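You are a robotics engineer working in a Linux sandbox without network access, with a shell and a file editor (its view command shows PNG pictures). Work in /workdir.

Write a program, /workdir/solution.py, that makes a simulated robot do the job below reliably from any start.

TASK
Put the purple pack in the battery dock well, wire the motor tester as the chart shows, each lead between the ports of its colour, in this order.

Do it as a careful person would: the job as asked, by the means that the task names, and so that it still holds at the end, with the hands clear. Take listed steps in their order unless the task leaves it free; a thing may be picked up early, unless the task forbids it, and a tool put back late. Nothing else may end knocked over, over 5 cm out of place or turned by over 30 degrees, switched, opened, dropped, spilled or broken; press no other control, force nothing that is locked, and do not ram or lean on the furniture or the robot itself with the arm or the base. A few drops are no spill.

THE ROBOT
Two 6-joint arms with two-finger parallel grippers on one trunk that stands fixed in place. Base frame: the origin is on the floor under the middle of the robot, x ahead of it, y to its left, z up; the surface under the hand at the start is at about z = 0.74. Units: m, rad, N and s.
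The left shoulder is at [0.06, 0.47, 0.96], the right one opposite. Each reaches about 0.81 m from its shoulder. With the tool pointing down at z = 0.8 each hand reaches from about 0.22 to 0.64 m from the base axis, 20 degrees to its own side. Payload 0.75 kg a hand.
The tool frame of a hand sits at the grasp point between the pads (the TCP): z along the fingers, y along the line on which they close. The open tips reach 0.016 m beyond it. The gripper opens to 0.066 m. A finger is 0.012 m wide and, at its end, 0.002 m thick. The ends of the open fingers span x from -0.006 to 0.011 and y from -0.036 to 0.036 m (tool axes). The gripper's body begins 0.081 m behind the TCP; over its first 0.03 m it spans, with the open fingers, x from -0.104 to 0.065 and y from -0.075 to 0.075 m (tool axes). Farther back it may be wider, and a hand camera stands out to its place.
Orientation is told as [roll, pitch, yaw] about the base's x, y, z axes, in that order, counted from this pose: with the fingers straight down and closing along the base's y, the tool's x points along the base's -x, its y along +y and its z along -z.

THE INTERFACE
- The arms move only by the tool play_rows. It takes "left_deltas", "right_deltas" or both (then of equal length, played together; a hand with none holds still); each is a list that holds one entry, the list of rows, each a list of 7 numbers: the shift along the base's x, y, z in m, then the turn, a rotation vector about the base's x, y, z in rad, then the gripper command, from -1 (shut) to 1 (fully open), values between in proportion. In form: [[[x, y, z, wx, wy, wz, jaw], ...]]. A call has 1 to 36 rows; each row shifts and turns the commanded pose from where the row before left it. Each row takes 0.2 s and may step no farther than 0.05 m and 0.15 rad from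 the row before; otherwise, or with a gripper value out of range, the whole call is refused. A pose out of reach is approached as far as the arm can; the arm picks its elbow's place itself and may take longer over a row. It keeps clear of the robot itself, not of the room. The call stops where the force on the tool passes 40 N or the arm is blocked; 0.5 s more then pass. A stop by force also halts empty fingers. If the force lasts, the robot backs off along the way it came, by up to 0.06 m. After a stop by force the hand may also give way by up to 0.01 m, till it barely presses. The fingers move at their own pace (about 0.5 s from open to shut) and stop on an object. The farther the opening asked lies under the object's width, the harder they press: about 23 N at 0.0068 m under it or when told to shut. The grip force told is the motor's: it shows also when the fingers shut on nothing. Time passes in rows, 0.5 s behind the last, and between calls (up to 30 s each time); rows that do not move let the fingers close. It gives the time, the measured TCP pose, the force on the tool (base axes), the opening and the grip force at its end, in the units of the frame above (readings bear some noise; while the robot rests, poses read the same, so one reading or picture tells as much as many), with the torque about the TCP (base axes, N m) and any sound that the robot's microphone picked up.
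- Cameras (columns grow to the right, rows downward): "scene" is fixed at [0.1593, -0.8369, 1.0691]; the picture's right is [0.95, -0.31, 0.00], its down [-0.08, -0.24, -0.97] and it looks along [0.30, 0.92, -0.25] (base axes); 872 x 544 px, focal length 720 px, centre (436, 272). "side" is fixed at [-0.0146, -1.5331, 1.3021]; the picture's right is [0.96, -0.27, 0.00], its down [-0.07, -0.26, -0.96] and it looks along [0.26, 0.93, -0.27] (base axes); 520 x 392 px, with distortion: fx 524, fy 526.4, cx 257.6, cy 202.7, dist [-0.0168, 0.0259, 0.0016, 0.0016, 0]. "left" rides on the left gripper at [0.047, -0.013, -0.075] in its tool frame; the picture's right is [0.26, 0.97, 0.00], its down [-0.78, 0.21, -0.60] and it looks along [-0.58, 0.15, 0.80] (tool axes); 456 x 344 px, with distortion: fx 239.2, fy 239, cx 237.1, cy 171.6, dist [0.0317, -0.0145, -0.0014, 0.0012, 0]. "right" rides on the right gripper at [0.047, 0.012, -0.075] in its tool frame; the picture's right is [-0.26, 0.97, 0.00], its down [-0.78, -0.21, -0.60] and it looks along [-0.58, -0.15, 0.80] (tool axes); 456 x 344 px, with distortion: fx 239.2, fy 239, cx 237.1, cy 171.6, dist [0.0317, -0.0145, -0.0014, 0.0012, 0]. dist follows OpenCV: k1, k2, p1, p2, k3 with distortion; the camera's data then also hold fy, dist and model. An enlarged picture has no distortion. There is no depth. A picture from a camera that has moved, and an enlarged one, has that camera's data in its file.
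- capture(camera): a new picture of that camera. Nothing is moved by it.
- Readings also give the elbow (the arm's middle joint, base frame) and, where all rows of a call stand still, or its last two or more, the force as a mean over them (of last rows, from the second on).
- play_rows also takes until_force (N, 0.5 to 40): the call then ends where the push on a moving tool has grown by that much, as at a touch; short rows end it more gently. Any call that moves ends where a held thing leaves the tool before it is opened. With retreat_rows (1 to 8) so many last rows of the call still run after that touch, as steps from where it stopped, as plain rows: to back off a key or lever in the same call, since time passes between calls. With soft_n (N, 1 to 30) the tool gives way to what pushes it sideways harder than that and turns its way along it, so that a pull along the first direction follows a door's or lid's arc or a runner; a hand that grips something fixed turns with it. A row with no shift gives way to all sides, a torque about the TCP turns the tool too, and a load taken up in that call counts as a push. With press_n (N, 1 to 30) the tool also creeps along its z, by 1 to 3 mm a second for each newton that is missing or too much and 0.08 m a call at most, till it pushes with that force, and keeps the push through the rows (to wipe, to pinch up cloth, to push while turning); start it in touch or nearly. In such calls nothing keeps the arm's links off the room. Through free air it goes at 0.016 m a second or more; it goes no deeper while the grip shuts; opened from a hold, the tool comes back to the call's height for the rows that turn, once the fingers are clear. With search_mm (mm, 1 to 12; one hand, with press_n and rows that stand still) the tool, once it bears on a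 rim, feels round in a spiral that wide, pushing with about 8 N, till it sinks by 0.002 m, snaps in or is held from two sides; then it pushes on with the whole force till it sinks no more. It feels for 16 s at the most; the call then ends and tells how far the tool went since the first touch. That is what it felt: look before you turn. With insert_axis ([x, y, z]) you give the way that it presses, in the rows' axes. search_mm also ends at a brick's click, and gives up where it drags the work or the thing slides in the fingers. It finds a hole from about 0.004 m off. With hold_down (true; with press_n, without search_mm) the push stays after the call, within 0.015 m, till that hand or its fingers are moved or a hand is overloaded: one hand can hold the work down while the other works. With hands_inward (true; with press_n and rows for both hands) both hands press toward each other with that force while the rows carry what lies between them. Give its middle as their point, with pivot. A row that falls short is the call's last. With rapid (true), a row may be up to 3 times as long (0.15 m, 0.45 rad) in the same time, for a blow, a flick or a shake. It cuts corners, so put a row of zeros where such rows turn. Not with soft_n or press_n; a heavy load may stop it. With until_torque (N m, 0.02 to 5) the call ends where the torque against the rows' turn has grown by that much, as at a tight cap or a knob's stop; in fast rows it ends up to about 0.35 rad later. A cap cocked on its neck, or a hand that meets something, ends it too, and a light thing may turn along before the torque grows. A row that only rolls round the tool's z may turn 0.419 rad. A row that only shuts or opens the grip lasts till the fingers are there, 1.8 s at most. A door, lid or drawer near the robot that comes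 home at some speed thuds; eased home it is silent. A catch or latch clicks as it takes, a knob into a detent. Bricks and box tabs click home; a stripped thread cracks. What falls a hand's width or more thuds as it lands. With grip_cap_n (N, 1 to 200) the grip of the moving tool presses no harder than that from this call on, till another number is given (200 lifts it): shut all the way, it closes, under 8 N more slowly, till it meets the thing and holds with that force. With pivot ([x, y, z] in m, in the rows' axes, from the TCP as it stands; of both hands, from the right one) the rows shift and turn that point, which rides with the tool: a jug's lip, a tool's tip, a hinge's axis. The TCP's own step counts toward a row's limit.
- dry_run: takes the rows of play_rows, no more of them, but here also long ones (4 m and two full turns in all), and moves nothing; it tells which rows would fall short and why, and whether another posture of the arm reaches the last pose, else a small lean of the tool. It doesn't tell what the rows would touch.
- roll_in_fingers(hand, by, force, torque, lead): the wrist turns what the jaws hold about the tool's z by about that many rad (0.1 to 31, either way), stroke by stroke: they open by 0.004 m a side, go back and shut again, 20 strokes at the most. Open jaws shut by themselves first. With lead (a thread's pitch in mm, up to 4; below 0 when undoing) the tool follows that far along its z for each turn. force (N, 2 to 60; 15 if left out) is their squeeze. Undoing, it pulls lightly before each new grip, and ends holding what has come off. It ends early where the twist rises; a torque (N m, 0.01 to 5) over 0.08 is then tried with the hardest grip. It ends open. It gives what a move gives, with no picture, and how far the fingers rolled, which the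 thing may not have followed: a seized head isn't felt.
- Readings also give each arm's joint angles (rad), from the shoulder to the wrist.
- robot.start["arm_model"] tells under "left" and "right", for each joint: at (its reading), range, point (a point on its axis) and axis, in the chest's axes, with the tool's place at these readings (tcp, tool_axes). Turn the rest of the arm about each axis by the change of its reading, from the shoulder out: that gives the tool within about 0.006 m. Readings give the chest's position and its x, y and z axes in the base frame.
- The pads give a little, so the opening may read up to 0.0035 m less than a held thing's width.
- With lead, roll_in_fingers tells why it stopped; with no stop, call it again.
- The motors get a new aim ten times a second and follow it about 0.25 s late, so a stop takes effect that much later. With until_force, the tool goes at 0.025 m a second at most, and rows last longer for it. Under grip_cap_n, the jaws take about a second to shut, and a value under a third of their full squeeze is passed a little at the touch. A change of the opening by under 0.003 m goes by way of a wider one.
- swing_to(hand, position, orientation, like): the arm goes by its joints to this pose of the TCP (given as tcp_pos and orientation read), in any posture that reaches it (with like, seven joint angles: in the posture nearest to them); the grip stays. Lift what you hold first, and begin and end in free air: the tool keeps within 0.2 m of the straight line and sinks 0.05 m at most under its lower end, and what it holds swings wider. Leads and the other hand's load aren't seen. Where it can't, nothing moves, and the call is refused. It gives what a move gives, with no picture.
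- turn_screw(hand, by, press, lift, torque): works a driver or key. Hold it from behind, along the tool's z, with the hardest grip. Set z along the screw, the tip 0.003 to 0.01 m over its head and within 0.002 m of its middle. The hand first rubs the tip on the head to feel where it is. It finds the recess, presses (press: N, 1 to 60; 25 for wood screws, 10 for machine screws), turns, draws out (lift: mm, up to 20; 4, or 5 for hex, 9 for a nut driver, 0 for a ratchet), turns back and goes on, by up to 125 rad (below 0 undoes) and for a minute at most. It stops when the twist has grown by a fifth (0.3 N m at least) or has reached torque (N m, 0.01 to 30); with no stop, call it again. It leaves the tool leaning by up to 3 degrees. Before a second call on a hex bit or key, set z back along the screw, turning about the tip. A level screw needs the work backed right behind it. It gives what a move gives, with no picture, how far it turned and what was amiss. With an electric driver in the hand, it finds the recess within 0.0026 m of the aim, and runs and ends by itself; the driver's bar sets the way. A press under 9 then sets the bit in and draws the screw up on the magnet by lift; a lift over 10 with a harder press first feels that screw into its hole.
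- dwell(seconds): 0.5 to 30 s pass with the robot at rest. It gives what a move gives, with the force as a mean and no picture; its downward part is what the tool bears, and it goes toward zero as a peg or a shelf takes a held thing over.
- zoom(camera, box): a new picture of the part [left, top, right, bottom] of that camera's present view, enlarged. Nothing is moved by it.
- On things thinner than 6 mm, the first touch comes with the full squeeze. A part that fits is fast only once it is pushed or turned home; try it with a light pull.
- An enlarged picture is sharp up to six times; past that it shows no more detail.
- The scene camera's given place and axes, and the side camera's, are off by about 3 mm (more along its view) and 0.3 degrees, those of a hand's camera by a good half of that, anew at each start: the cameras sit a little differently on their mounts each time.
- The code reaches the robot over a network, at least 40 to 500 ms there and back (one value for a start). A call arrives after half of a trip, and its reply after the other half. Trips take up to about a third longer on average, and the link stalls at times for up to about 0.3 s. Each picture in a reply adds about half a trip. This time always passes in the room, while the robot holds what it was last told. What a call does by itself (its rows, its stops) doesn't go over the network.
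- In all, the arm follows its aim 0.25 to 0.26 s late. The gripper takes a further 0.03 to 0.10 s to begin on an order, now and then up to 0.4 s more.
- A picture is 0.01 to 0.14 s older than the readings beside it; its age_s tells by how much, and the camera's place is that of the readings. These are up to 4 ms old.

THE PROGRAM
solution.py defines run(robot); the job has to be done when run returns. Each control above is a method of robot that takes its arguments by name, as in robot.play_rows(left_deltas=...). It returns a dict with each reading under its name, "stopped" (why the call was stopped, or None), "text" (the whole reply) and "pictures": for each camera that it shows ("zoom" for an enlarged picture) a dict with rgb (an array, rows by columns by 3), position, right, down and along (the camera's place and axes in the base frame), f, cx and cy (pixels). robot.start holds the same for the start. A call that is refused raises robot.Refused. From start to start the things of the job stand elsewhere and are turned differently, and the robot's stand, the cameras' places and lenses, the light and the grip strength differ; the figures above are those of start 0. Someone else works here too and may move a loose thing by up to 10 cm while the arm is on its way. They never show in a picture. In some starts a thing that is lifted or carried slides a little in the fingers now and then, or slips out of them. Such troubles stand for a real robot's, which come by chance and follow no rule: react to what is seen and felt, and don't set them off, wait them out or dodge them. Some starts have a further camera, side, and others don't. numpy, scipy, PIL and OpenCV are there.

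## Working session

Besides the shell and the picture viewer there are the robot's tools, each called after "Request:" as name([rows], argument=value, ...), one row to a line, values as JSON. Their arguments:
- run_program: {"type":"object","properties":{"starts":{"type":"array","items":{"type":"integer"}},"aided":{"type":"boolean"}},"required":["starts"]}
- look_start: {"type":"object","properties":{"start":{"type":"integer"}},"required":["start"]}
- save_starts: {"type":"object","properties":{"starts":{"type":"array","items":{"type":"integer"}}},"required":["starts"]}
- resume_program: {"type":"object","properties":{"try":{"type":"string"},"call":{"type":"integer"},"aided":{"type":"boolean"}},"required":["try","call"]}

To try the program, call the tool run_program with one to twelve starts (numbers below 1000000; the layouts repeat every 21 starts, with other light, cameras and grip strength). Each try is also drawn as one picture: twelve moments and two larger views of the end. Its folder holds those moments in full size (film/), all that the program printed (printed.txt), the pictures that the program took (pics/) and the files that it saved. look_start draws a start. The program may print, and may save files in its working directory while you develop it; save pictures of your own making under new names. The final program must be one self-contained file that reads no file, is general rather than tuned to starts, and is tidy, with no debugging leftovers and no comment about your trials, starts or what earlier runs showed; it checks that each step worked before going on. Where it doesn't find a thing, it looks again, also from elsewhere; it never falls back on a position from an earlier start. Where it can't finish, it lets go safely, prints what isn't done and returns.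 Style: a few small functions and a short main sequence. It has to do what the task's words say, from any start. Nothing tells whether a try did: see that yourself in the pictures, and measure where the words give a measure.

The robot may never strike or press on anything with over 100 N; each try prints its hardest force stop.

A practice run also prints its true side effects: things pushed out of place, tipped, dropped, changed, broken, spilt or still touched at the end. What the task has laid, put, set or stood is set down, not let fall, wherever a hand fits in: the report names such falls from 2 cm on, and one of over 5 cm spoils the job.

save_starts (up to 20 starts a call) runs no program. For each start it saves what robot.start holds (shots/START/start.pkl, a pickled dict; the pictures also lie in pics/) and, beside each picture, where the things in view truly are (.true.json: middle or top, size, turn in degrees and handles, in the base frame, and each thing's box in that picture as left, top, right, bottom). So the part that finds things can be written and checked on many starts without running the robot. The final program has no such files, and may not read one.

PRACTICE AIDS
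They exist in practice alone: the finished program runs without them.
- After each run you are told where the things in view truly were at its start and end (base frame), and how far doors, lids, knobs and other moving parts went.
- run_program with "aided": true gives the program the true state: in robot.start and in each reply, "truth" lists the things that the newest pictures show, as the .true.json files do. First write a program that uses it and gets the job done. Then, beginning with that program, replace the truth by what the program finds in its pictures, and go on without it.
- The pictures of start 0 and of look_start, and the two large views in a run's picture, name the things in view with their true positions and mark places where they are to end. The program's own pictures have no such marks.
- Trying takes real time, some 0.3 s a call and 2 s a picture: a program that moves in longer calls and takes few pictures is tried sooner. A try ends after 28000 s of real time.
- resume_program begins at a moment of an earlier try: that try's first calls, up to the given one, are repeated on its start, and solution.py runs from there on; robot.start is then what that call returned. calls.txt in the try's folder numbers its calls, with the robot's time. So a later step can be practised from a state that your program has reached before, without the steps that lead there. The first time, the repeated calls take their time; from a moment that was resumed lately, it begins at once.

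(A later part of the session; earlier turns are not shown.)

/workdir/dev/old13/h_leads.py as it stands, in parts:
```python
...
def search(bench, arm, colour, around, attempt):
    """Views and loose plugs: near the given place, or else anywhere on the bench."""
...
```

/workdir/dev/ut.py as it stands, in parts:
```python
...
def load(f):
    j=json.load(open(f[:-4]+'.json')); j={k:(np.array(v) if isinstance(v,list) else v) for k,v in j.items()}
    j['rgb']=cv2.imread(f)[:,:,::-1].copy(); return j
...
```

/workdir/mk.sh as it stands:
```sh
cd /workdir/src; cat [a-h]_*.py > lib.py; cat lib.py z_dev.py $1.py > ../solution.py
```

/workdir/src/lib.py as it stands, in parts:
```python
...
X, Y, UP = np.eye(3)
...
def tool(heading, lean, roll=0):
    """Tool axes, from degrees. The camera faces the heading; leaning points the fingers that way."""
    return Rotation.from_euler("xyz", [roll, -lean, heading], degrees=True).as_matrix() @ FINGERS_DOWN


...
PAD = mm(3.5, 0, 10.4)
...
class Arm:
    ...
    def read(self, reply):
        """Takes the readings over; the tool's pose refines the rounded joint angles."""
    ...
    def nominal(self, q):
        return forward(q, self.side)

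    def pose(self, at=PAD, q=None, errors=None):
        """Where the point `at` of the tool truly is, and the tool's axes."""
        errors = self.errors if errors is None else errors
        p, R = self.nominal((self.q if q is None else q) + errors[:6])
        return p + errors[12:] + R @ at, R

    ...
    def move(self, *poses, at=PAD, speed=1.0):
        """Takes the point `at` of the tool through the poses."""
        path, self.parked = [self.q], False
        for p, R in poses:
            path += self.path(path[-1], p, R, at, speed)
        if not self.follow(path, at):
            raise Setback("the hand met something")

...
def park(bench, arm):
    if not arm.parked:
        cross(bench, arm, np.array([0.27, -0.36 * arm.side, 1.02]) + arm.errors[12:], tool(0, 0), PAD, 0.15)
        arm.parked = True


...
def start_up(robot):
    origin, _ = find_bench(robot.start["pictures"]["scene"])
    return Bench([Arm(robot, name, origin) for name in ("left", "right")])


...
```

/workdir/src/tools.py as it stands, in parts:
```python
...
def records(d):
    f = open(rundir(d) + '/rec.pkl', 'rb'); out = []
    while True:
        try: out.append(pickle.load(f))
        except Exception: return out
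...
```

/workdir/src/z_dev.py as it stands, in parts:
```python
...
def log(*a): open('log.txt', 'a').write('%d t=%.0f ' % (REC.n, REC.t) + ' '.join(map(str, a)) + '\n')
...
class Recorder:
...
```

View /workdir/runs/020_start1/film.png

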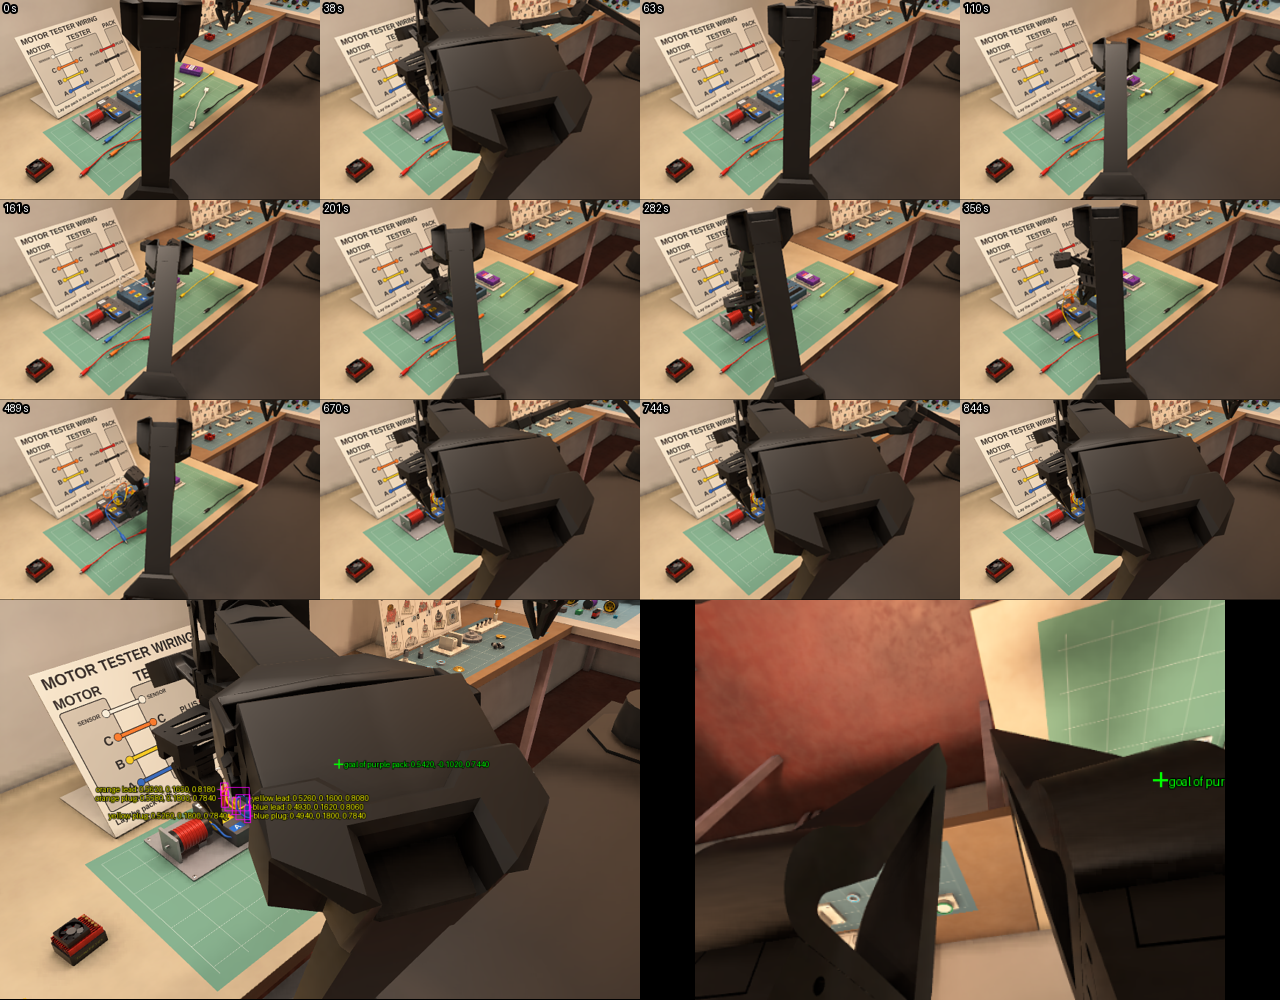

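```bash
cd /workdir/src; awk '$1>=472 && $1<=600' ../runs/020_start2/log.txt | grep -v "nudge\|push\|shift\|grasp plan right inf\|grasp plan left inf" | cut -c1-170 | grep -v "grasp plan" | head -90
```

```text
472 t=662     scene pic 108
472 t=662 == PLUG red pack right cpu 92
472 t=662   found [-200.6 300.2 6.8] az-91 dip-5 s0.58 | [-204.8 521.4 9.6] az92 dip-13 s0.40 err [-0.8 -4.6 3.6] 13d | [-42.9 592.5 9.1] az23 dip20 s0.35
472 t=662  chosen left [-200.6 300.2 6.8]
474 t=668     look left pic 109 167 corr [0.1 0.4 -0.2] at [-208.8 297.1 107.2] 24/0/0 gap 65.9
474 t=668   found [-203.8 294.6 21.8] az-67 dip55 s0.53 | [-200.6 338.6 7.1] az86 dip12 s0.20 | [-202.1 364.1 22.9] az67 dip60 s0.16
476 t=672     look left pic 110 70 corr [-0.3 0.1 -0.2] at [-201.4 303.9 61.4] 89/-5/0 gap 22.0
476 t=672   found [-200.8 301.9 5.0] az-90 dip-0 s0.62
476 t=672   fit [-200.7 302.1 5.0] az-89 dip-1 s0.45
478 t=676     look left pic 111 26 corr [-0.5 0.1 -0.1] at [-201.5 314.5 22.9] 90/-39/0 gap 22.0
478 t=676   found [-200.8 301.5 4.9] az-86 dip0 s0.63
478 t=676   fit [-200.7 301.8 5.0] az-89 dip0 s0.50
482 t=682    grip 0 gap 10.2 [-199.8 300.6 8.6]
484 t=683     look left pic 112 36 corr [0.0 0.0 -0.1] at [-201.0 299.9 44.1] 90/-38/-1 gap 10.2
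484 t=683   held [0.3 0.8 12.9] slant 56 yaw 0.2 s0.42 tip err [2.3 -266.1 35.6] true slant -128
484 t=683   plan_release 0.1 [-214.5 30.4 15.9] 90/-34/0
487 t=692    grip 22 gap 22.0 [-213.6 32.2 15.4]
491 t=701     look right pic 113 294 corr [-0.1 0.8 0.5] at [-223.5 18.2 150.8] 55/0/0 gap 65.5
493 t=705     look right pic 114 204 corr [0.3 -0.0 0.0] at [-224.5 38.0 130.6] -30/0/0 gap 65.5
493 t=705   found [-214.2 32.7 4.5] az-89 dip0 s0.62 | [-213.1 73.9 9.0] az81 dip17 s0.18 | [-206.9 139.5 4.5] az-92 dip1 s0.17
493 t=705  chosen right [-214.2 32.7 4.5]
495 t=711     look right pic 115 110 corr [-0.5 0.3 -0.0] at [-213.7 32.7 62.0] 92/0/0 gap 22.1
495 t=711   found [-214.5 31.5 4.6] az-92 dip-0 s0.63 | [-221.3 49.1 42.0] az82 dip35 s0.20
495 t=711   fit [-214.1 31.9 4.3] az-91 dip-0 s0.52
497 t=713     look right pic 116 19 corr [-0.1 0.5 0.3] at [-212.8 31.7 28.4] 89/0/0 gap 22.1
497 t=713   found [-213.2 32.0 5.1] az-90 dip1 s0.63 | [-222.0 44.8 42.3] az76 dip55 s0.29
497 t=713   fit [-214.1 32.1 3.8] az-91 dip2 s0.51
501 t=719    grip 0 gap 10.0 [-213.3 31.2 7.7]
503 t=720     look right pic 117 21 corr [-0.1 -0.1 -0.2] at [-215.5 28.7 37.8] 89/0/0 gap 10.0
503 t=720   held [2.7 -0.7 13.2] slant 90 yaw -0.7 s0.50 tip err [-9.1 -266.5 28.9] true slant -90
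503 t=720   plan_pivot 0.8 [-75.4 100.7 29.1] 0/5/10
504 t=723    ! {'stopped': 'stopped in row 7 (right hand): the held thing left the tool; the commanded pose is now the measured one'}
504 t=723 ** SETBACK the hand met something
505 t=724    grip 24 gap 24.1 [-183.6 41.5 62.1]
505 t=724 == PLUG red pack right cpu 102
507 t=726     look right pic 118 294 corr [0.5 -0.4 -0.1] at [-212.2 21.6 171.7] 90/2/0 gap 65.8
509 t=730     look right pic 119 233 corr [0.1 0.1 -0.0] at [-227.0 34.2 147.3] 5/2/-1 gap 65.8
509 t=730   found [-214.9 18.5 4.4] az-90 dip0 s0.62 | [-208.1 231.5 17.7] az89 dip-4 s0.52 err [-1.0 -11.5 11.7] 5d | [-78.0 603.6 19.9] az-55 dip34 s0.28
509 t=730  chosen right [-208.1 231.5 17.7]
511 t=736     look right pic 120 85 corr [-0.3 0.3 0.3] at [-206.7 195.7 69.6] -91/-39/-1 gap 22.1
511 t=736   found [-207.5 244.8 6.7] az88 dip-3 s0.60 err [-0.4 1.8 0.7] 3d
511 t=736   fit [-207.1 243.5 5.2] az88 dip2 s0.52 err [-0.0 0.5 -0.8] 3d
513 t=740     look right pic 121 27 corr [0.0 0.1 0.1] at [-205.1 231.9 34.1] -92/-32/-1 gap 22.1
513 t=740   found [-207.0 243.1 5.1] az87 dip0 s0.60 err [0.1 0.1 -0.9] 0d
513 t=740   fit [-207.3 243.3 4.0] az87 dip1 s0.56 err [-0.2 0.3 -2.0] 1d
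520 t=750    grip 0 gap 0.0 [-204.7 241.9 22.2]
520 t=750 ** SETBACK the fingers have not shut on the plug alone
521 t=751    grip 24 gap 24.1 [-204.5 242.3 22.5]
521 t=751 == PLUG red pack right cpu 108
524 t=761     look left pic 122 245 corr [0.4 -0.4 0.7] at [-206.9 257.3 153.0] -94/0/0 gap 66.0
526 t=765     look left pic 123 221 corr [0.2 -0.0 0.1] at [-219.3 244.6 134.2] -8/0/0 gap 66.0
526 t=765   found [-207.6 243.7 4.9] az88 dip-0 s0.62 err [-0.5 0.7 -1.1] 1d | [-215.8 22.2 11.3] az-91 dip-2 s0.53 | [-207.8 201.2 4.0] az92 dip-0 s0.20
526 t=765  chosen right [-207.6 243.7 4.9]
529 t=773     look right pic 124 77 corr [-0.0 -0.0 0.1] at [-204.9 210.4 64.1] -91/-35/0 gap 22.0
529 t=773   found [-207.5 243.0 4.7] az88 dip0 s0.63 err [-0.4 0.0 -1.3] 1d
529 t=773   fit [-207.1 243.2 4.8] az87 dip1 s0.52 err [-0.0 0.2 -1.2] 1d
531 t=777     look right pic 125 31 corr [0.0 -0.1 -0.1] at [-205.1 233.2 38.4] -92/-34/-1 gap 22.0
531 t=777   found [-207.2 243.4 4.6] az84 dip0 s0.63 err [-0.1 0.4 -1.4] 3d
531 t=777   fit [-207.1 243.2 4.7] az87 dip2 s0.51 err [-0.0 0.2 -1.3] 2d
538 t=786    grip 0 gap 0.0 [-203.8 242.2 24.0]
538 t=786 ** SETBACK the fingers have not shut on the plug alone
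539 t=788    grip 24 gap 24.0 [-203.9 242.3 24.0]
539 t=788 == PLUG red pack right cpu 114
542 t=797     look left pic 126 244 corr [0.1 -0.0 -0.0] at [-214.0 258.5 154.1] -65/0/0 gap 66.0
544 t=801     look left pic 127 192 corr [-0.1 0.1 0.1] at [-218.4 238.9 135.2] 19/0/0 gap 66.0
544 t=801   found [-207.2 242.7 4.9] az87 dip0 s0.62 err [-0.1 -0.3 -1.1] 1d | [-208.3 205.3 7.8] az-93 dip-7 s0.21 err [-1.2 -37.7 1.8] 173d | [-207.4 175.2 4.6] az94 di
544 t=801  chosen right [-207.2 242.7 4.9]
547 t=808     look right pic 128 82 corr [-0.0 0.0 -0.0] at [-206.4 210.6 65.6] -93/-35/0 gap 22.1
547 t=808   found [-206.4 242.7 4.0] az84 dip0 s0.63 err [0.7 -0.3 -2.0] 3d
547 t=808   fit [-207.0 243.3 4.7] az87 dip2 s0.51 err [0.1 0.2 -1.3] 2d
549 t=812     look right pic 129 29 corr [0.0 0.0 0.0] at [-203.2 234.6 39.7] -92/-34/0 gap 22.1
549 t=812   found [-206.9 243.9 4.8] az88 dip0 s0.63 err [0.2 0.9 -1.2] 1d
549 t=812   fit [-207.1 243.1 4.7] az87 dip2 s0.53 err [-0.0 0.1 -1.3] 2d
556 t=821    grip 0 gap 0.0 [-201.2 244.2 29.7]
556 t=821 ** SETBACK the fingers have not shut on the plug alone
557 t=822    grip 24 gap 24.0 [-202.3 244.6 29.6]
557 t=822 == WIRED red False
558 t=822     scene pic 130
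558 t=822 == PLUG black pack right cpu 119
558 t=822   found [-68.5 574.1 15.5] az-176 dip7 s0.37 | [-242.0 152.0 5.3] az88 dip-0 s0.36 | [-65.4 647.7 7.6] az-155 dip-19 s0.23
558 t=822  chosen right [-242.0 152.0 5.3]
560 t=831     look right pic 131 219 corr [0.4 0.1 0.3] at [-245.8 160.4 122.9] -26/2/-1 gap 65.7
560 t=831   found [-242.6 153.2 4.9] az89 dip0 s0.54 | [-246.4 119.5 21.1] az-68 dip67 s0.14
562 t=835     look right pic 132 59 corr [-0.8 -0.2 -0.6] at [-240.7 121.4 71.6] -91/-36/0 gap 22.1
562 t=835   found [-242.5 152.1 5.9] az89 dip4 s0.51
562 t=835   fit [-242.1 149.1 5.0] az90 dip2 s0.65
564 t=838     look right pic 133 False corr [0.0 0.0 0.0] at [-240.4 138.9 38.0] -90/-33/-1 gap 22.1
564 t=838   found [-242.0 152.0 4.2] az91 dip1 s0.55
564 t=838   fit [-242.0 149.4 3.9] az90 dip1 s0.57
571 t=849    grip 0 gap 10.0 [-238.5 143.1 15.3]
```

```bash
cd /workdir/src; awk '($1>=513 && $1<=520) || ($1>=564 && $1<=572)|| ($1>=638 && $1<=648)' ../runs/020_start2/log.txt | cut -c1-150; cat > t_tmp.py <<'E'
from tools import *
for r in records('020_2'):
    if r['kind']=='follow' and (512<=r['n']<=519 or 564<=r['n']<=570): print(r['n'],'goal',r['path'][-1].round(3),'q',r['q'].round(3),'cmd',r['command'].round(3))
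    if r['kind']=='call' and r['n'] in(514,519): print({k:v for k,v in r['r'].items() if 'right' in k or k=='stopped'})
E
python3 t_tmp.py; grep -n "^51[3-9]\b" ../runs/020_start2/calls.txt | cut -c1-300
```

```text
513 t=740     look right pic 121 27 corr [0.0 0.1 0.1] at [-205.1 231.9 34.1] -92/-32/-1 gap 22.1
513 t=740   found [-207.0 243.1 5.1] az87 dip0 s0.60 err [0.1 0.1 -0.9] 0d
513 t=740   fit [-207.3 243.3 4.0] az87 dip1 s0.56 err [-0.2 0.3 -2.0] 1d
513 t=740   grasp plan right 1.3 [-207.3 243.3 8.3] -93/-37/0 slant 52
515 t=745       nudge to [-207.4 240.8 11.5] off [4.0 0.0 15.9]
516 t=746       nudge to [-207.4 240.8 11.5] off [3.8 -1.1 14.8]
517 t=747       push 0.0 to [-207.3 243.3 8.3] off [1.3 -2.7 10.4] F [-3.4, -6.3, 1.9] gap 22.1
518 t=748       push 0.0 to [-207.3 243.3 8.3] off [1.8 -1.2 12.2] F [-3.2, -7.4, 1.7] gap 22.1
519 t=748       push 0.0 to [-207.3 243.3 8.3] off [2.2 -1.3 13.0] F [-3.7, -7.4, 1.4] gap 22.1
520 t=750    grip 0 gap 0.0 [-204.7 241.9 22.2]
520 t=750 ** SETBACK the fingers have not shut on the plug alone
564 t=838     look right pic 133 False corr [0.0 0.0 0.0] at [-240.4 138.9 38.0] -90/-33/-1 gap 22.1
564 t=838   found [-242.0 152.0 4.2] az91 dip1 s0.55
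564 t=838   fit [-242.0 149.4 3.9] az90 dip1 s0.57
564 t=838   grasp plan right 1.7 [-242.0 149.4 8.3] -90/-37/0 slant 52
566 t=844       nudge to [-242.0 146.9 11.5] off [2.3 -5.9 6.9]
567 t=845       nudge to [-242.0 146.9 11.5] off [3.0 -7.1 6.1]
568 t=846       push 0.0 to [-242.0 149.4 8.3] off [4.0 -8.0 6.4] F [-0.9, -4.6, 1.1] gap 22.1
569 t=847       push 0.0 to [-242.0 149.4 8.3] off [4.1 -7.8 6.4] F [-1.6, -3.6, 1.4] gap 22.1
570 t=848       push 0.0 to [-242.0 149.4 8.3] off [4.1 -7.7 6.4] F [-2.4, -5.1, 2.6] gap 22.1
571 t=849    grip 0 gap 10.0 [-238.5 143.1 15.3]
639 t=986     look right pic 149 85 corr [0.1 -0.2 0.1] at [-105.5 9.7 64.2] 125/-37/1 gap 21.9
639 t=986   found [-87.3 -22.2 5.6] az-56 dip-6 s0.47
639 t=986   fit [-87.7 -22.1 4.9] az-56 dip-3 s0.45
639 t=986   grasp plan right 1.1 [-87.7 -22.1 8.3] 124/-41/0 slant 52
641 t=989     look right pic 150 24 corr [-0.1 0.3 0.1] at [-96.8 -6.3 35.7] 126/-38/1 gap 21.9
641 t=989   found [-89.4 -20.2 20.8] az-56 dip17 s0.54
641 t=989   fit [-90.7 -18.2 20.8] az-55 dip16 s0.28
641 t=989   grasp plan right 0.4 [-90.7 -18.2 20.8] 125/-34/-1 slant 40
643 t=993       nudge to [-92.1 -16.4 24.1] off [-3.5 5.5 11.6]
644 t=994       nudge to [-92.1 -16.4 24.1] off [-3.3 5.0 10.8]
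645 t=995       push 0.0 to [-90.7 -18.2 20.8] off [-4.4 5.3 10.6] F [0.6, 1.5, 1.3] gap 21.9
646 t=996       push 0.0 to [-90.7 -18.2 20.8] off [-4.2 5.6 8.2] F [1.6, 2.5, 0.1] gap 21.9
647 t=997       push 0.0 to [-90.7 -18.2 20.8] off [-4.4 5.0 8.4] F [-4.0, -5.0, 0.3] gap 21.9
648 t=998    grip 0 gap 0.1 [-94.4 -12.1 28.9]
648 t=998 ** SETBACK the fingers have not shut on the plug alone
512 goal [1.061 0.991 1.081 0.486 0.573 2.248] q [1.059 1.005 0.992 0.396 0.693 2.335] cmd [1.06  0.989 1.071 0.483 0.577 2.253]
{'stopped': None, 'right_tcp_pos': [0.3356, 0.1291, 0.7694], 'right_orientation': [0.049, 0.579, -1.51], 'right_contact_force': [-3.6, -6.7, 1.1], 'right_wrist_torque': [0.03, -0.03, -0.05], 'right_finger_gap': 0.0221, 'right_grip_force': 0.0, 'right_joint angles': [1.063, 1.031, 0.0, 0.976, 0.433, 0.653, 2.304], 'right_elbow': [0.2022, -0.2177, 1.0612], "right joints allow a turn about the tool's z of": [0.698, -5.236]}
514 goal [1.064 1.03  1.059 0.541 0.534 2.203] q [1.063 1.031 0.976 0.431 0.653 2.306] cmd [1.064 1.02  1.049 0.538 0.538 2.208]
515 goal [1.063 1.031 1.063 0.535 0.526 2.212] q [1.063 1.033 0.975 0.427 0.645 2.31 ] cmd [1.062 1.016 1.069 0.538 0.523 2.207]
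516 goal [1.063 1.033 1.056 0.53  0.533 2.217] q [1.063 1.034 0.975 0.419 0.65  2.316] cmd [1.062 1.016 1.062 0.533 0.531 2.212]
517 goal [1.068 1.053 1.022 0.494 0.55  2.254] q [1.068 1.054 0.956 0.406 0.658 2.335] cmd [1.069 1.042 1.028 0.497 0.547 2.249]
518 goal [1.068 1.054 1.018 0.49  0.554 2.258] q [1.068 1.056 0.946 0.403 0.664 2.338] cmd [1.067 1.039 1.025 0.493 0.552 2.253]
{'stopped': None, 'right_tcp_pos': [0.3354, 0.1305, 0.7624], 'right_orientation': [0.049, 0.56, -1.517], 'right_contact_force': [-3.7, -7.4, 1.4], 'right_wrist_torque': [0.08, -0.02, 0.0], 'right_finger_gap': 0.0221, 'right_grip_force': 0.0, 'right_joint angles': [1.068, 1.058, 0.0, 0.941, 0.396, 0.668, 2.346], 'right_elbow': [0.2009, -0.2148, 1.056], "right joints allow a turn about the tool's z of": [0.698, -5.411]}
519 goal [1.068 1.056 1.012 0.482 0.562 2.266] q [1.068 1.056 0.942 0.395 0.669 2.347] cmd [1.067 1.039 1.018 0.485 0.56  2.261]
565 goal [1.018 0.76  1.639 1.073 0.368 1.557] q [1.023 0.742 1.588 0.793 0.429 1.841] cmd [1.017 0.76  1.631 1.076 0.365 1.562]
566 goal [1.023 0.766 1.615 0.944 0.377 1.692] q [1.023 0.75  1.579 0.703 0.445 1.931] cmd [1.017 0.766 1.623 0.947 0.374 1.687]
567 goal [1.023 0.765 1.612 0.909 0.376 1.728] q [1.023 0.75  1.579 0.683 0.445 1.948] cmd [1.017 0.766 1.62  0.912 0.373 1.723]
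568 goal [1.023 0.779 1.598 0.912 0.379 1.727] q [1.023 0.761 1.568 0.68  0.445 1.951] cmd [1.017 0.779 1.606 0.915 0.376 1.722]
569 goal [1.023 0.779 1.597 0.91  0.379 1.729] q [1.024 0.761 1.568 0.68  0.444 1.952] cmd [1.017 0.779 1.605 0.913 0.376 1.724]
570 goal [1.024 0.779 1.597 0.909 0.378 1.73 ] q [1.024 0.761 1.567 0.68  0.444 1.952] cmd [1.017 0.779 1.605 0.912 0.376 1.725]
513:513 740.0 s zoom
514:514 743.8 s play_rows
515:515 744.8 s play_rows
516:516 745.7 s play_rows
517:517 746.6 s play_rows
518:518 747.5 s play_rows
519:519 748.4 s play_rows
```

```bash
cd /workdir/src; cat > t_tmp.py <<'E'
from tools import *
for r in records('020_2'):
    if r['kind']=='call' and r['n'] in(514,): print(r['kw']); print(r['r'].keys())
    if r['kind']=='call' and r['n'] in(1,): print(r['r'])
s=pickle.load(open('/workdir/shots/2/start.pkl','rb')); print(s['arm_model']['right']); print([k for k in s])
E
python3 t_tmp.py | cut -c1-2500
```

```text
{'stopped': None, 't': 1.1, 'left_tcp_pos': [0.3111, 0.1697, 1.0694], 'left_orientation': [0.02, 0.012, -0.003], 'left_contact_force': [-0.3, 0.6, -0.4], 'left_wrist_torque': [0.02, 0.07, 0.02], 'left_finger_gap': 0.0659, 'left_grip_force': 0.1, 'left_joint angles': [0.876, 0.126, 0.0, 1.382, -0.002, 1.658, 0.873], 'left_elbow': [0.1191, 0.3965, 1.251], 'right_tcp_pos': [0.4066, -0.0866, 0.9574], 'right_orientation': [-0.018, 0.016, 0.004], 'right_contact_force': [1.1, 0.5, 0.2], 'right_wrist_torque': [-0.06, 0.02, 0.01], 'right_finger_gap': 0.066, 'right_grip_force': 0.0, 'right_joint angles': [0.836, 0.616, 0.0, 1.0, 0.0, 1.55, 0.831], 'right_elbow': [0.2108, -0.3048, 1.1701], 'chest position': [0.0001, 0.0, 0.96], 'chest axes': [[1.0, 0.0, 0.0], [0.0, 1.0, 0.0], [0.0, 0.0, 1.0]]}
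{'right_deltas': [[[0.0089, 0.0005, 0.0253, -0.0216, -0.0007, 0.0055, -0.33939393939393947], [-0.0007, 0.0007, -0.0036, 0.0203, -0.0017, -0.0006, -0.33939393939393947], [-0.0068, 0.0038, -0.0056, 0.0292, -0.0047, 0.0048, -0.33939393939393947], [-0.0031, -0.0033, -0.02, -0.0045, 0.0079, -0.0053, -0.33939393939393947], [-0.0004, 0.0003, -0.002, 0.0089, -0.0029, -0.0036, -0.33939393939393947], [0.0019, 0.0075, -0.0003, 0.0075, -0.0021, -0.002, -0.33939393939393947]]]}
dict_keys(['stopped', 't', 'left_tcp_pos', 'left_orientation', 'left_contact_force', 'left_wrist_torque', 'left_finger_gap', 'left_grip_force', 'left_joint angles', 'left_elbow', 'right_tcp_pos', 'right_orientation', 'right_contact_force', 'right_wrist_torque', 'right_finger_gap', 'right_grip_force', 'right_joint angles', 'right_elbow', "right joints allow a turn about the tool's z of", 'chest position', 'chest axes'])
{'at': [0.83584, 0.6161, 0.0, 0.99938, 0.0, 1.54968, 0.83078], 'range': [[-3.05433, 3.05433], [-1.81514, 1.22173], [0.0, 0.0], [0.03491, 3.10669], [-3.05433, 3.05433], [-1.8326, 2.19911], [-3.05433, 3.05433]], 'point': [[0.06, -0.47, -0.0481], [0.06, -0.47, 0.0], [0.06, -0.47, 0.0], [0.2088, -0.3053, 0.2104], [0.3428, -0.1571, 0.2015], [0.4098, -0.083, 0.1971], [0.4081, -0.0848, 0.0923]], 'axis': [[0.0, 0.0, 1.0], [-0.7419, 0.6705, 0.0], [0.0, 0.0, 0.0], [-0.7419, 0.6705, 0.0], [0.6699, 0.7411, -0.0446], [-0.7419, 0.6705, 0.0], [-0.0158, -0.0175, -0.9997]], 'slides': [False, False, False, False, False, False, False], 'tcp': [0.4067, -0.0865, -0.0026], 'tool_axes': [[-0.9999, -0.0042, 0.0151], [-0.0045, 0.9998, -0.0174], [-0.015, -0.0175, -0.9997]]}
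['stopped', 'text', 't', 'left_tcp_pos', 'left_orientation', 'left_contact_force', 'left_wrist_torque', 'left_finger_gap', 'left_grip_force', 'left_joint angles', 'left_elbow', 'right_tcp_pos', 'right_orientation', 'right_contact_force', 'right_wrist_torque', 'right_finger_gap', 'right_grip_force', 'right_joint angles', 'right_elbow', 'chest position', 'chest axes', 'pictures', 'arm_model']
```

```bash
cd /workdir/src; cat > x7.py <<'E'
def run(robot):
    robot = Recorder(robot); bench = start_up(robot); arm = bench.arms[1]; park(bench, bench.arms[0])
    goal = np.array([1.064, 1.02, 1.049, 0.538, 0.538, 2.208]); p, R = arm.nominal(goal); P, Rt = arm.pose(PAD, goal)
    for h in (0.12, 0.08, 0.05, 0.03, 0.01):
        arm.move((P + UP * h, Rt)); print(h, (arm.q - arm.command).round(3), arm.reply['text'][:arm.reply['text'].find('left_tcp')][:300])
    print(arm.reply['text'])
    print(robot.dry_run(right_deltas=[[[0, 0, -0.005, 0, 0, 0, 0]] * 4])['text'])
    v = robot.capture(camera='scene'); 
    arm.move((P + UP * 0.08, Rt))
    for lean in (-45, -40, -35, -30, -25, -20):
        R2 = tool(-92, lean); arm.move((P + UP * 0.06, R2))
        print(lean, (arm.q - arm.command).round(3), robot.dry_run(right_deltas=[[[0, 0, -0.01, 0, 0, 0, 0]] * 6])['text'][:500])
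E
sh ../mk.sh x7
```

```text
(no output)
```

Request:
run_program(starts=[2], aided=true)

```text
start 2: the program ran to its end; ended at 25 s after 23 calls; force stops 0; side effects: none; picture: runs/021_start2/film.png
truly, at the start (base frame, m): purple pack middle [0.511, -0.237, 0.752], turned -167.0 degrees; battery dock well top [0.542, -0.102, 0.744], turned -90.0 degrees; blue lead middle [0.451, 0.217, 0.743]; blue plug middle [0.445, 0.334, 0.746], turned 1.0 degrees; blue plug middle [0.451, 0.101, 0.746], turned -179.0 degrees; yellow lead middle [0.42, -0.078, 0.743]; yellow plug middle [0.413, 0.038, 0.746], turned 2.0 degrees; yellow plug middle [0.421, -0.195, 0.746], turned -178.0 degrees; orange lead middle [0.385, 0.26, 0.743]; orange plug middle [0.376, 0.376, 0.746], turned 3.0 degrees; orange plug middle [0.388, 0.144, 0.746], turned -177.0 degrees; white lead middle [0.365, -0.098, 0.743]; white plug middle [0.35, 0.015, 0.744], turned 6.0 degrees; white plug middle [0.374, -0.212, 0.744], turned -174.0 degrees; red lead middle [0.343, 0.312, 0.743]; red plug middle [0.338, 0.426, 0.746], turned 1.0 degrees
truly, at the end (base frame, m): purple pack middle [0.511, -0.237, 0.752], turned -167.0 degrees; battery dock well top [0.542, -0.102, 0.744], turned -90.0 degrees; blue lead middle [0.451, 0.217, 0.743]; blue plug middle [0.445, 0.334, 0.746], turned 1.0 degrees; blue plug middle [0.451, 0.101, 0.746], turned -179.0 degrees; yellow lead middle [0.42, -0.078, 0.743]; yellow plug middle [0.413, 0.038, 0.746], turned 2.0 degrees; yellow plug middle [0.421, -0.195, 0.746], turned -178.0 degrees; orange lead middle [0.385, 0.26, 0.743]; orange plug middle [0.376, 0.376, 0.746], turned 3.0 degrees; orange plug middle [0.388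, 0.144, 0.746], turned -177.0 degrees; white lead middle [0.365, -0.098, 0.743]; white plug middle [0.35, 0.015, 0.744], turned 6.0 degrees; white plug middle [0.374, -0.212, 0.744], turned -174.0 degrees; red lead middle [0.343, 0.312, 0.743]; red plug middle [0.338, 0.426, 0.746], turned 1.0 degrees
0.12 [-0.007  0.009  0.019 -0.001  0.009 -0.01 ] t: 8.1

0.08 [-0.008  0.011 -0.002 -0.001  0.012  0.001] t: 9.6

0.05 [-0.008  0.006  0.007  0.002  0.007 -0.002] t: 10.4

0.03 [-0.005  0.008  0.019 -0.009  0.     0.009] t: 11.4

0.01 [ 0.006  0.007  0.018 -0.006  0.008  0.007] t: 12.3

t: 12.3
left_tcp_pos: [0.2723, 0.3598, 1.0303]
left_orientation: [-0.004, -0.005, 0.002]
left_contact_force: [0.5, -1.9, 0.7]
left_wrist_torque: [-0.03, 0.06, 0.03]
left_finger_gap: 0.0659
left_grip_force: 0.1
left_joint angles: [0.478, -0.394, 0.0, 2.066, 0.002, 1.466, 0.478]
left_elbow: [0.0029, 0.4975, 1.2559]
right_tcp_pos: [0.3318, 0.1318, 0.7733]
right_orientation: [0.068, 0.641, -1.508]
right_contact_force: [-3.8, -4.9, 1.6]
right_wrist_torque: [-0.06, 0.03, -0.01]
right_finger_gap: 0.066
right_grip_force: 0.0
right_joint angles: [1.066, 1.0, 0.0, 1.052, 0.522, 0.557, 2.224]
right_elbow: [0.1962, -0.2223, 1.0736]
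right joints allow a turn about the tool's z of: [0.873, -5.236]
chest position: [0.0001, 0.0, 0.96]
chest axes: [[1.0, 0.0, 0.0], [0.0, 1.0, 0.0], [0.0, 0.0, 1.0]]
every row is in reach
-45 [-0.003  0.038  0.001 -0.002  0.007  0.002] every row is in reach
-40 [-0.006  0.01   0.022  0.007 -0.007 -0.01 ] every row is in reach
-35 [-0.005  0.01   0.02   0.001 -0.003 -0.004] every row is in reach
-30 [-0.005  0.005  0.029 -0.004 -0.007 -0.   ] every row is in reach
-25 [-0.007  0.01   0.021  0.001 -0.002 -0.001] every row is in reach
-20 [-0.005  0.014  0.014 -0.002  0.002 -0.003] every row is in reach
```

```bash
cd /workdir/src; cat > t_piv.py <<'E'
import sys,glob,re
for d in sorted(glob.glob('/workdir/runs/%s*'%sys.argv[1])):
    L=open(d+'/log.txt').read().split('\n'); col=''
    for i,l in enumerate(L):
        if '== PLUG' in l: col=l.split()[4][:3]+l.split()[5][0]
        if 'plan_pivot' in l:
            before=[x for x in L[:i] if ' held ' in x][-1]; j=next((k for k in range(i,len(L)) if ' held ' in L[k] or 'SETBACK' in L[k]),None)
            if j is None or 'SETBACK' in L[j]: continue
            push=[x for x in L[i:j] if 'push' in x][-1]; f=lambda x:re.search(r'held (\[.*?\] slant \S+)',x)[1]
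            print(d[-2:],col,f(before),'->',f(L[j]),'|',re.search(r'off (\[.*?\]) F (\[.*?\])',push)[0],l.split()[-1],l.split()[-3])
E
python3 t_piv.py 020; awk '$1>=109 && $1<=116' ../runs/020_start2/log.txt | cut -c1-150
```

```text
t1 whit [0.4 0.6 12.4] slant 79 -> [1.7 0.5 8.1] slant 52 | off [-1.1 -3.3 4.4] F [-1.1, 0.2, 4.4] 0/5/0 160.0
t1 whim [1.2 0.5 13.8] slant 120 -> [3.0 1.0 7.4] slant 55 | off [-1.5 -0.8 1.6] F [-3.4, 1.9, 5.6] 0/5/0 200.0
t1 orat [5.0 0.8 11.4] slant 97 -> [5.5 1.0 9.2] slant 57 | off [-0.3 -1.6 2.9] F [-2.5, 0.9, 4.7] 0/5/0 295.0
t1 yelm [3.1 0.1 12.2] slant 120 -> [3.4 0.8 8.7] slant 62 | off [-2.4 -2.8 4.4] F [-2.8, 0.9, 4.7] 0/5/0 160.0
t1 yelt [6.6 0.7 14.4] slant 95 -> [6.2 1.0 13.5] slant 53 | off [-1.6 -2.7 2.9] F [-5.3, 3.0, 5.3] 0/5/0 200.0
t1 blum [2.6 0.3 10.8] slant 87 -> [3.6 1.1 7.7] slant 59 | off [-0.8 -2.4 3.6] F [-3.4, 1.6, 5.6] 0/5/0 160.0
t1 blut [2.6 0.9 10.8] slant 72 -> [3.2 0.9 9.1] slant 59 | off [-0.7 -3.5 4.7] F [-2.8, 1.8, 5.2] 0/5/0 180.0
t1 redp [3.2 0.1 13.5] slant 88 -> [4.5 -0.2 10.0] slant 57 | off [0.4 2.2 6.3] F [-6.0, -4.6, 4.5] 0/5/10 100.7
t1 redt [5.2 -0.4 14.9] slant 89 -> [5.8 -0.2 13.2] slant 55 | off [-2.6 0.7 -0.8] F [-4.3, -2.8, 0.8] 0/5/0 -0.2
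t1 blap [0.9 -0.4 12.7] slant 69 -> [3.1 -0.4 11.4] slant 56 | off [-2.0 3.3 6.1] F [-5.3, -3.2, 4.2] 0/12/0 100.0
t1 blat [2.1 0.1 11.8] slant 69 -> [3.8 -0.5 10.7] slant 50 | off [-1.7 4.4 0.8] F [0.5, 3.5, 2.5] 0/12/0 100.0
t2 whit [1.1 -0.5 17.8] slant 94 -> [2.7 0.3 12.9] slant 46 | off [-4.1 -1.2 0.7] F [-5.3, 3.4, 3.6] 0/5/0 160.0
t2 whim [0.6 -0.3 12.6] slant 81 -> [1.8 0.0 9.5] slant 53 | off [-2.9 -2.8 2.1] F [-3.2, 0.7, 4.2] 0/5/0 200.0
t2 orat [4.2 -0.1 12.0] slant 74 -> [5.7 -0.2 9.9] slant 59 | off [-0.5 -2.3 3.2] F [-2.0, 0.3, 2.4] 0/5/0 295.0
t2 yelm [2.6 -0.9 13.6] slant 100 -> [4.2 -0.2 10.1] slant 55 | off [-2.1 -1.3 1.3] F [-5.7, 4.8, 3.6] 0/5/0 160.0
t2 yelt [3.1 -0.3 13.3] slant 92 -> [4.3 -0.3 10.2] slant 58 | off [-0.9 -1.3 3.1] F [-4.1, 2.1, 4.3] 0/5/0 200.0
t2 blum [2.6 -0.9 13.5] slant 89 -> [4.7 0.1 12.2] slant 57 | off [-1.0 -2.7 5.7] F [-4.8, 3.5, 5.0] 0/5/0 160.0
t2 blut [2.8 -0.2 14.4] slant 89 -> [4.0 -0.2 11.0] slant 59 | off [-1.1 -1.9 4.5] F [-1.2, 0.2, 2.8] 0/5/0 180.0
109 t=183     look left pic 31 34 corr [0.1 0.1 -0.1] at [-46.8 127.8 57.1] 4/29/-1 gap 26.1
109 t=183   found [-37.9 125.9 40.8] az-175 dip13 s0.32 roll0 err [-3.9 0.8 2.8] 13d
109 t=183   fit [-35.3 124.9 39.6] az-176 dip-0 s0.51 roll1 err [-1.3 -0.2 1.6] 1d
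109 t=183   grasp plan left 2.0 [-38.1 124.8 41.9] 4/30/-1 slant 120
111 t=190       nudge to [-40.1 124.7 45.4] off [-0.7 -1.9 1.8]
112 t=191       nudge to [-40.1 124.7 45.4] off [-0.3 -0.4 0.9]
113 t=192       push 0.0 to [-38.1 124.8 41.9] off [-1.1 -0.6 -0.0] F [-5.7, 6.7, 2.4] gap 26.4
114 t=193    grip 0 gap 14.9 [-38.8 124.2 41.7]
116 t=195     look left pic 32 61 corr [-0.0 -0.0 -0.0] at [-41.3 124.6 74.3] 4/29/-1 gap 14.9
116 t=195 ** SETBACK the plug is held too near its endTraceback (most recent call last):
  File "/workdir/src/t_piv.py", line 9, in <module>
    push=[x for x in L[i:j] if 'push' in x][-1]; f=lambda x:re.search(r'held (\[.*?\] slant \S+)',x)[1]
         ~~~~~~~~~~~~~~~~~~~~~~~~~~~~~~~~~~^^^^
IndexError: list index out of range
```

```bash
cd /workdir/src; python3 see.py 020_8 $(grep "scene pic" ../runs/020_start8/log.txt | awk '{print $NF}' | sed -n '1p;4p;6p' | tr '\n' ',' | sed 's/,$//') 3 1.3; python3 - <<'E'
import cv2
a=cv2.imread('/workdir/v/a.png'); b=cv2.imread('/workdir/start0/pics/000_scene.png'); print(a.shape,b.shape)
import numpy as np
b=cv2.resize(b[60:400,330:872],None,fx=1.6,fy=1.6,interpolation=cv2.INTER_CUBIC); W=max(a.shape[1],b.shape[1])
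cv2.imwrite('/workdir/v/a.png',np.vstack([np.pad(x,((0,0),(0,W-x.shape[1]),(0,0))) for x in (a,b)]))
E
```

```text
(369, 1776, 3) (544, 872, 3)
```

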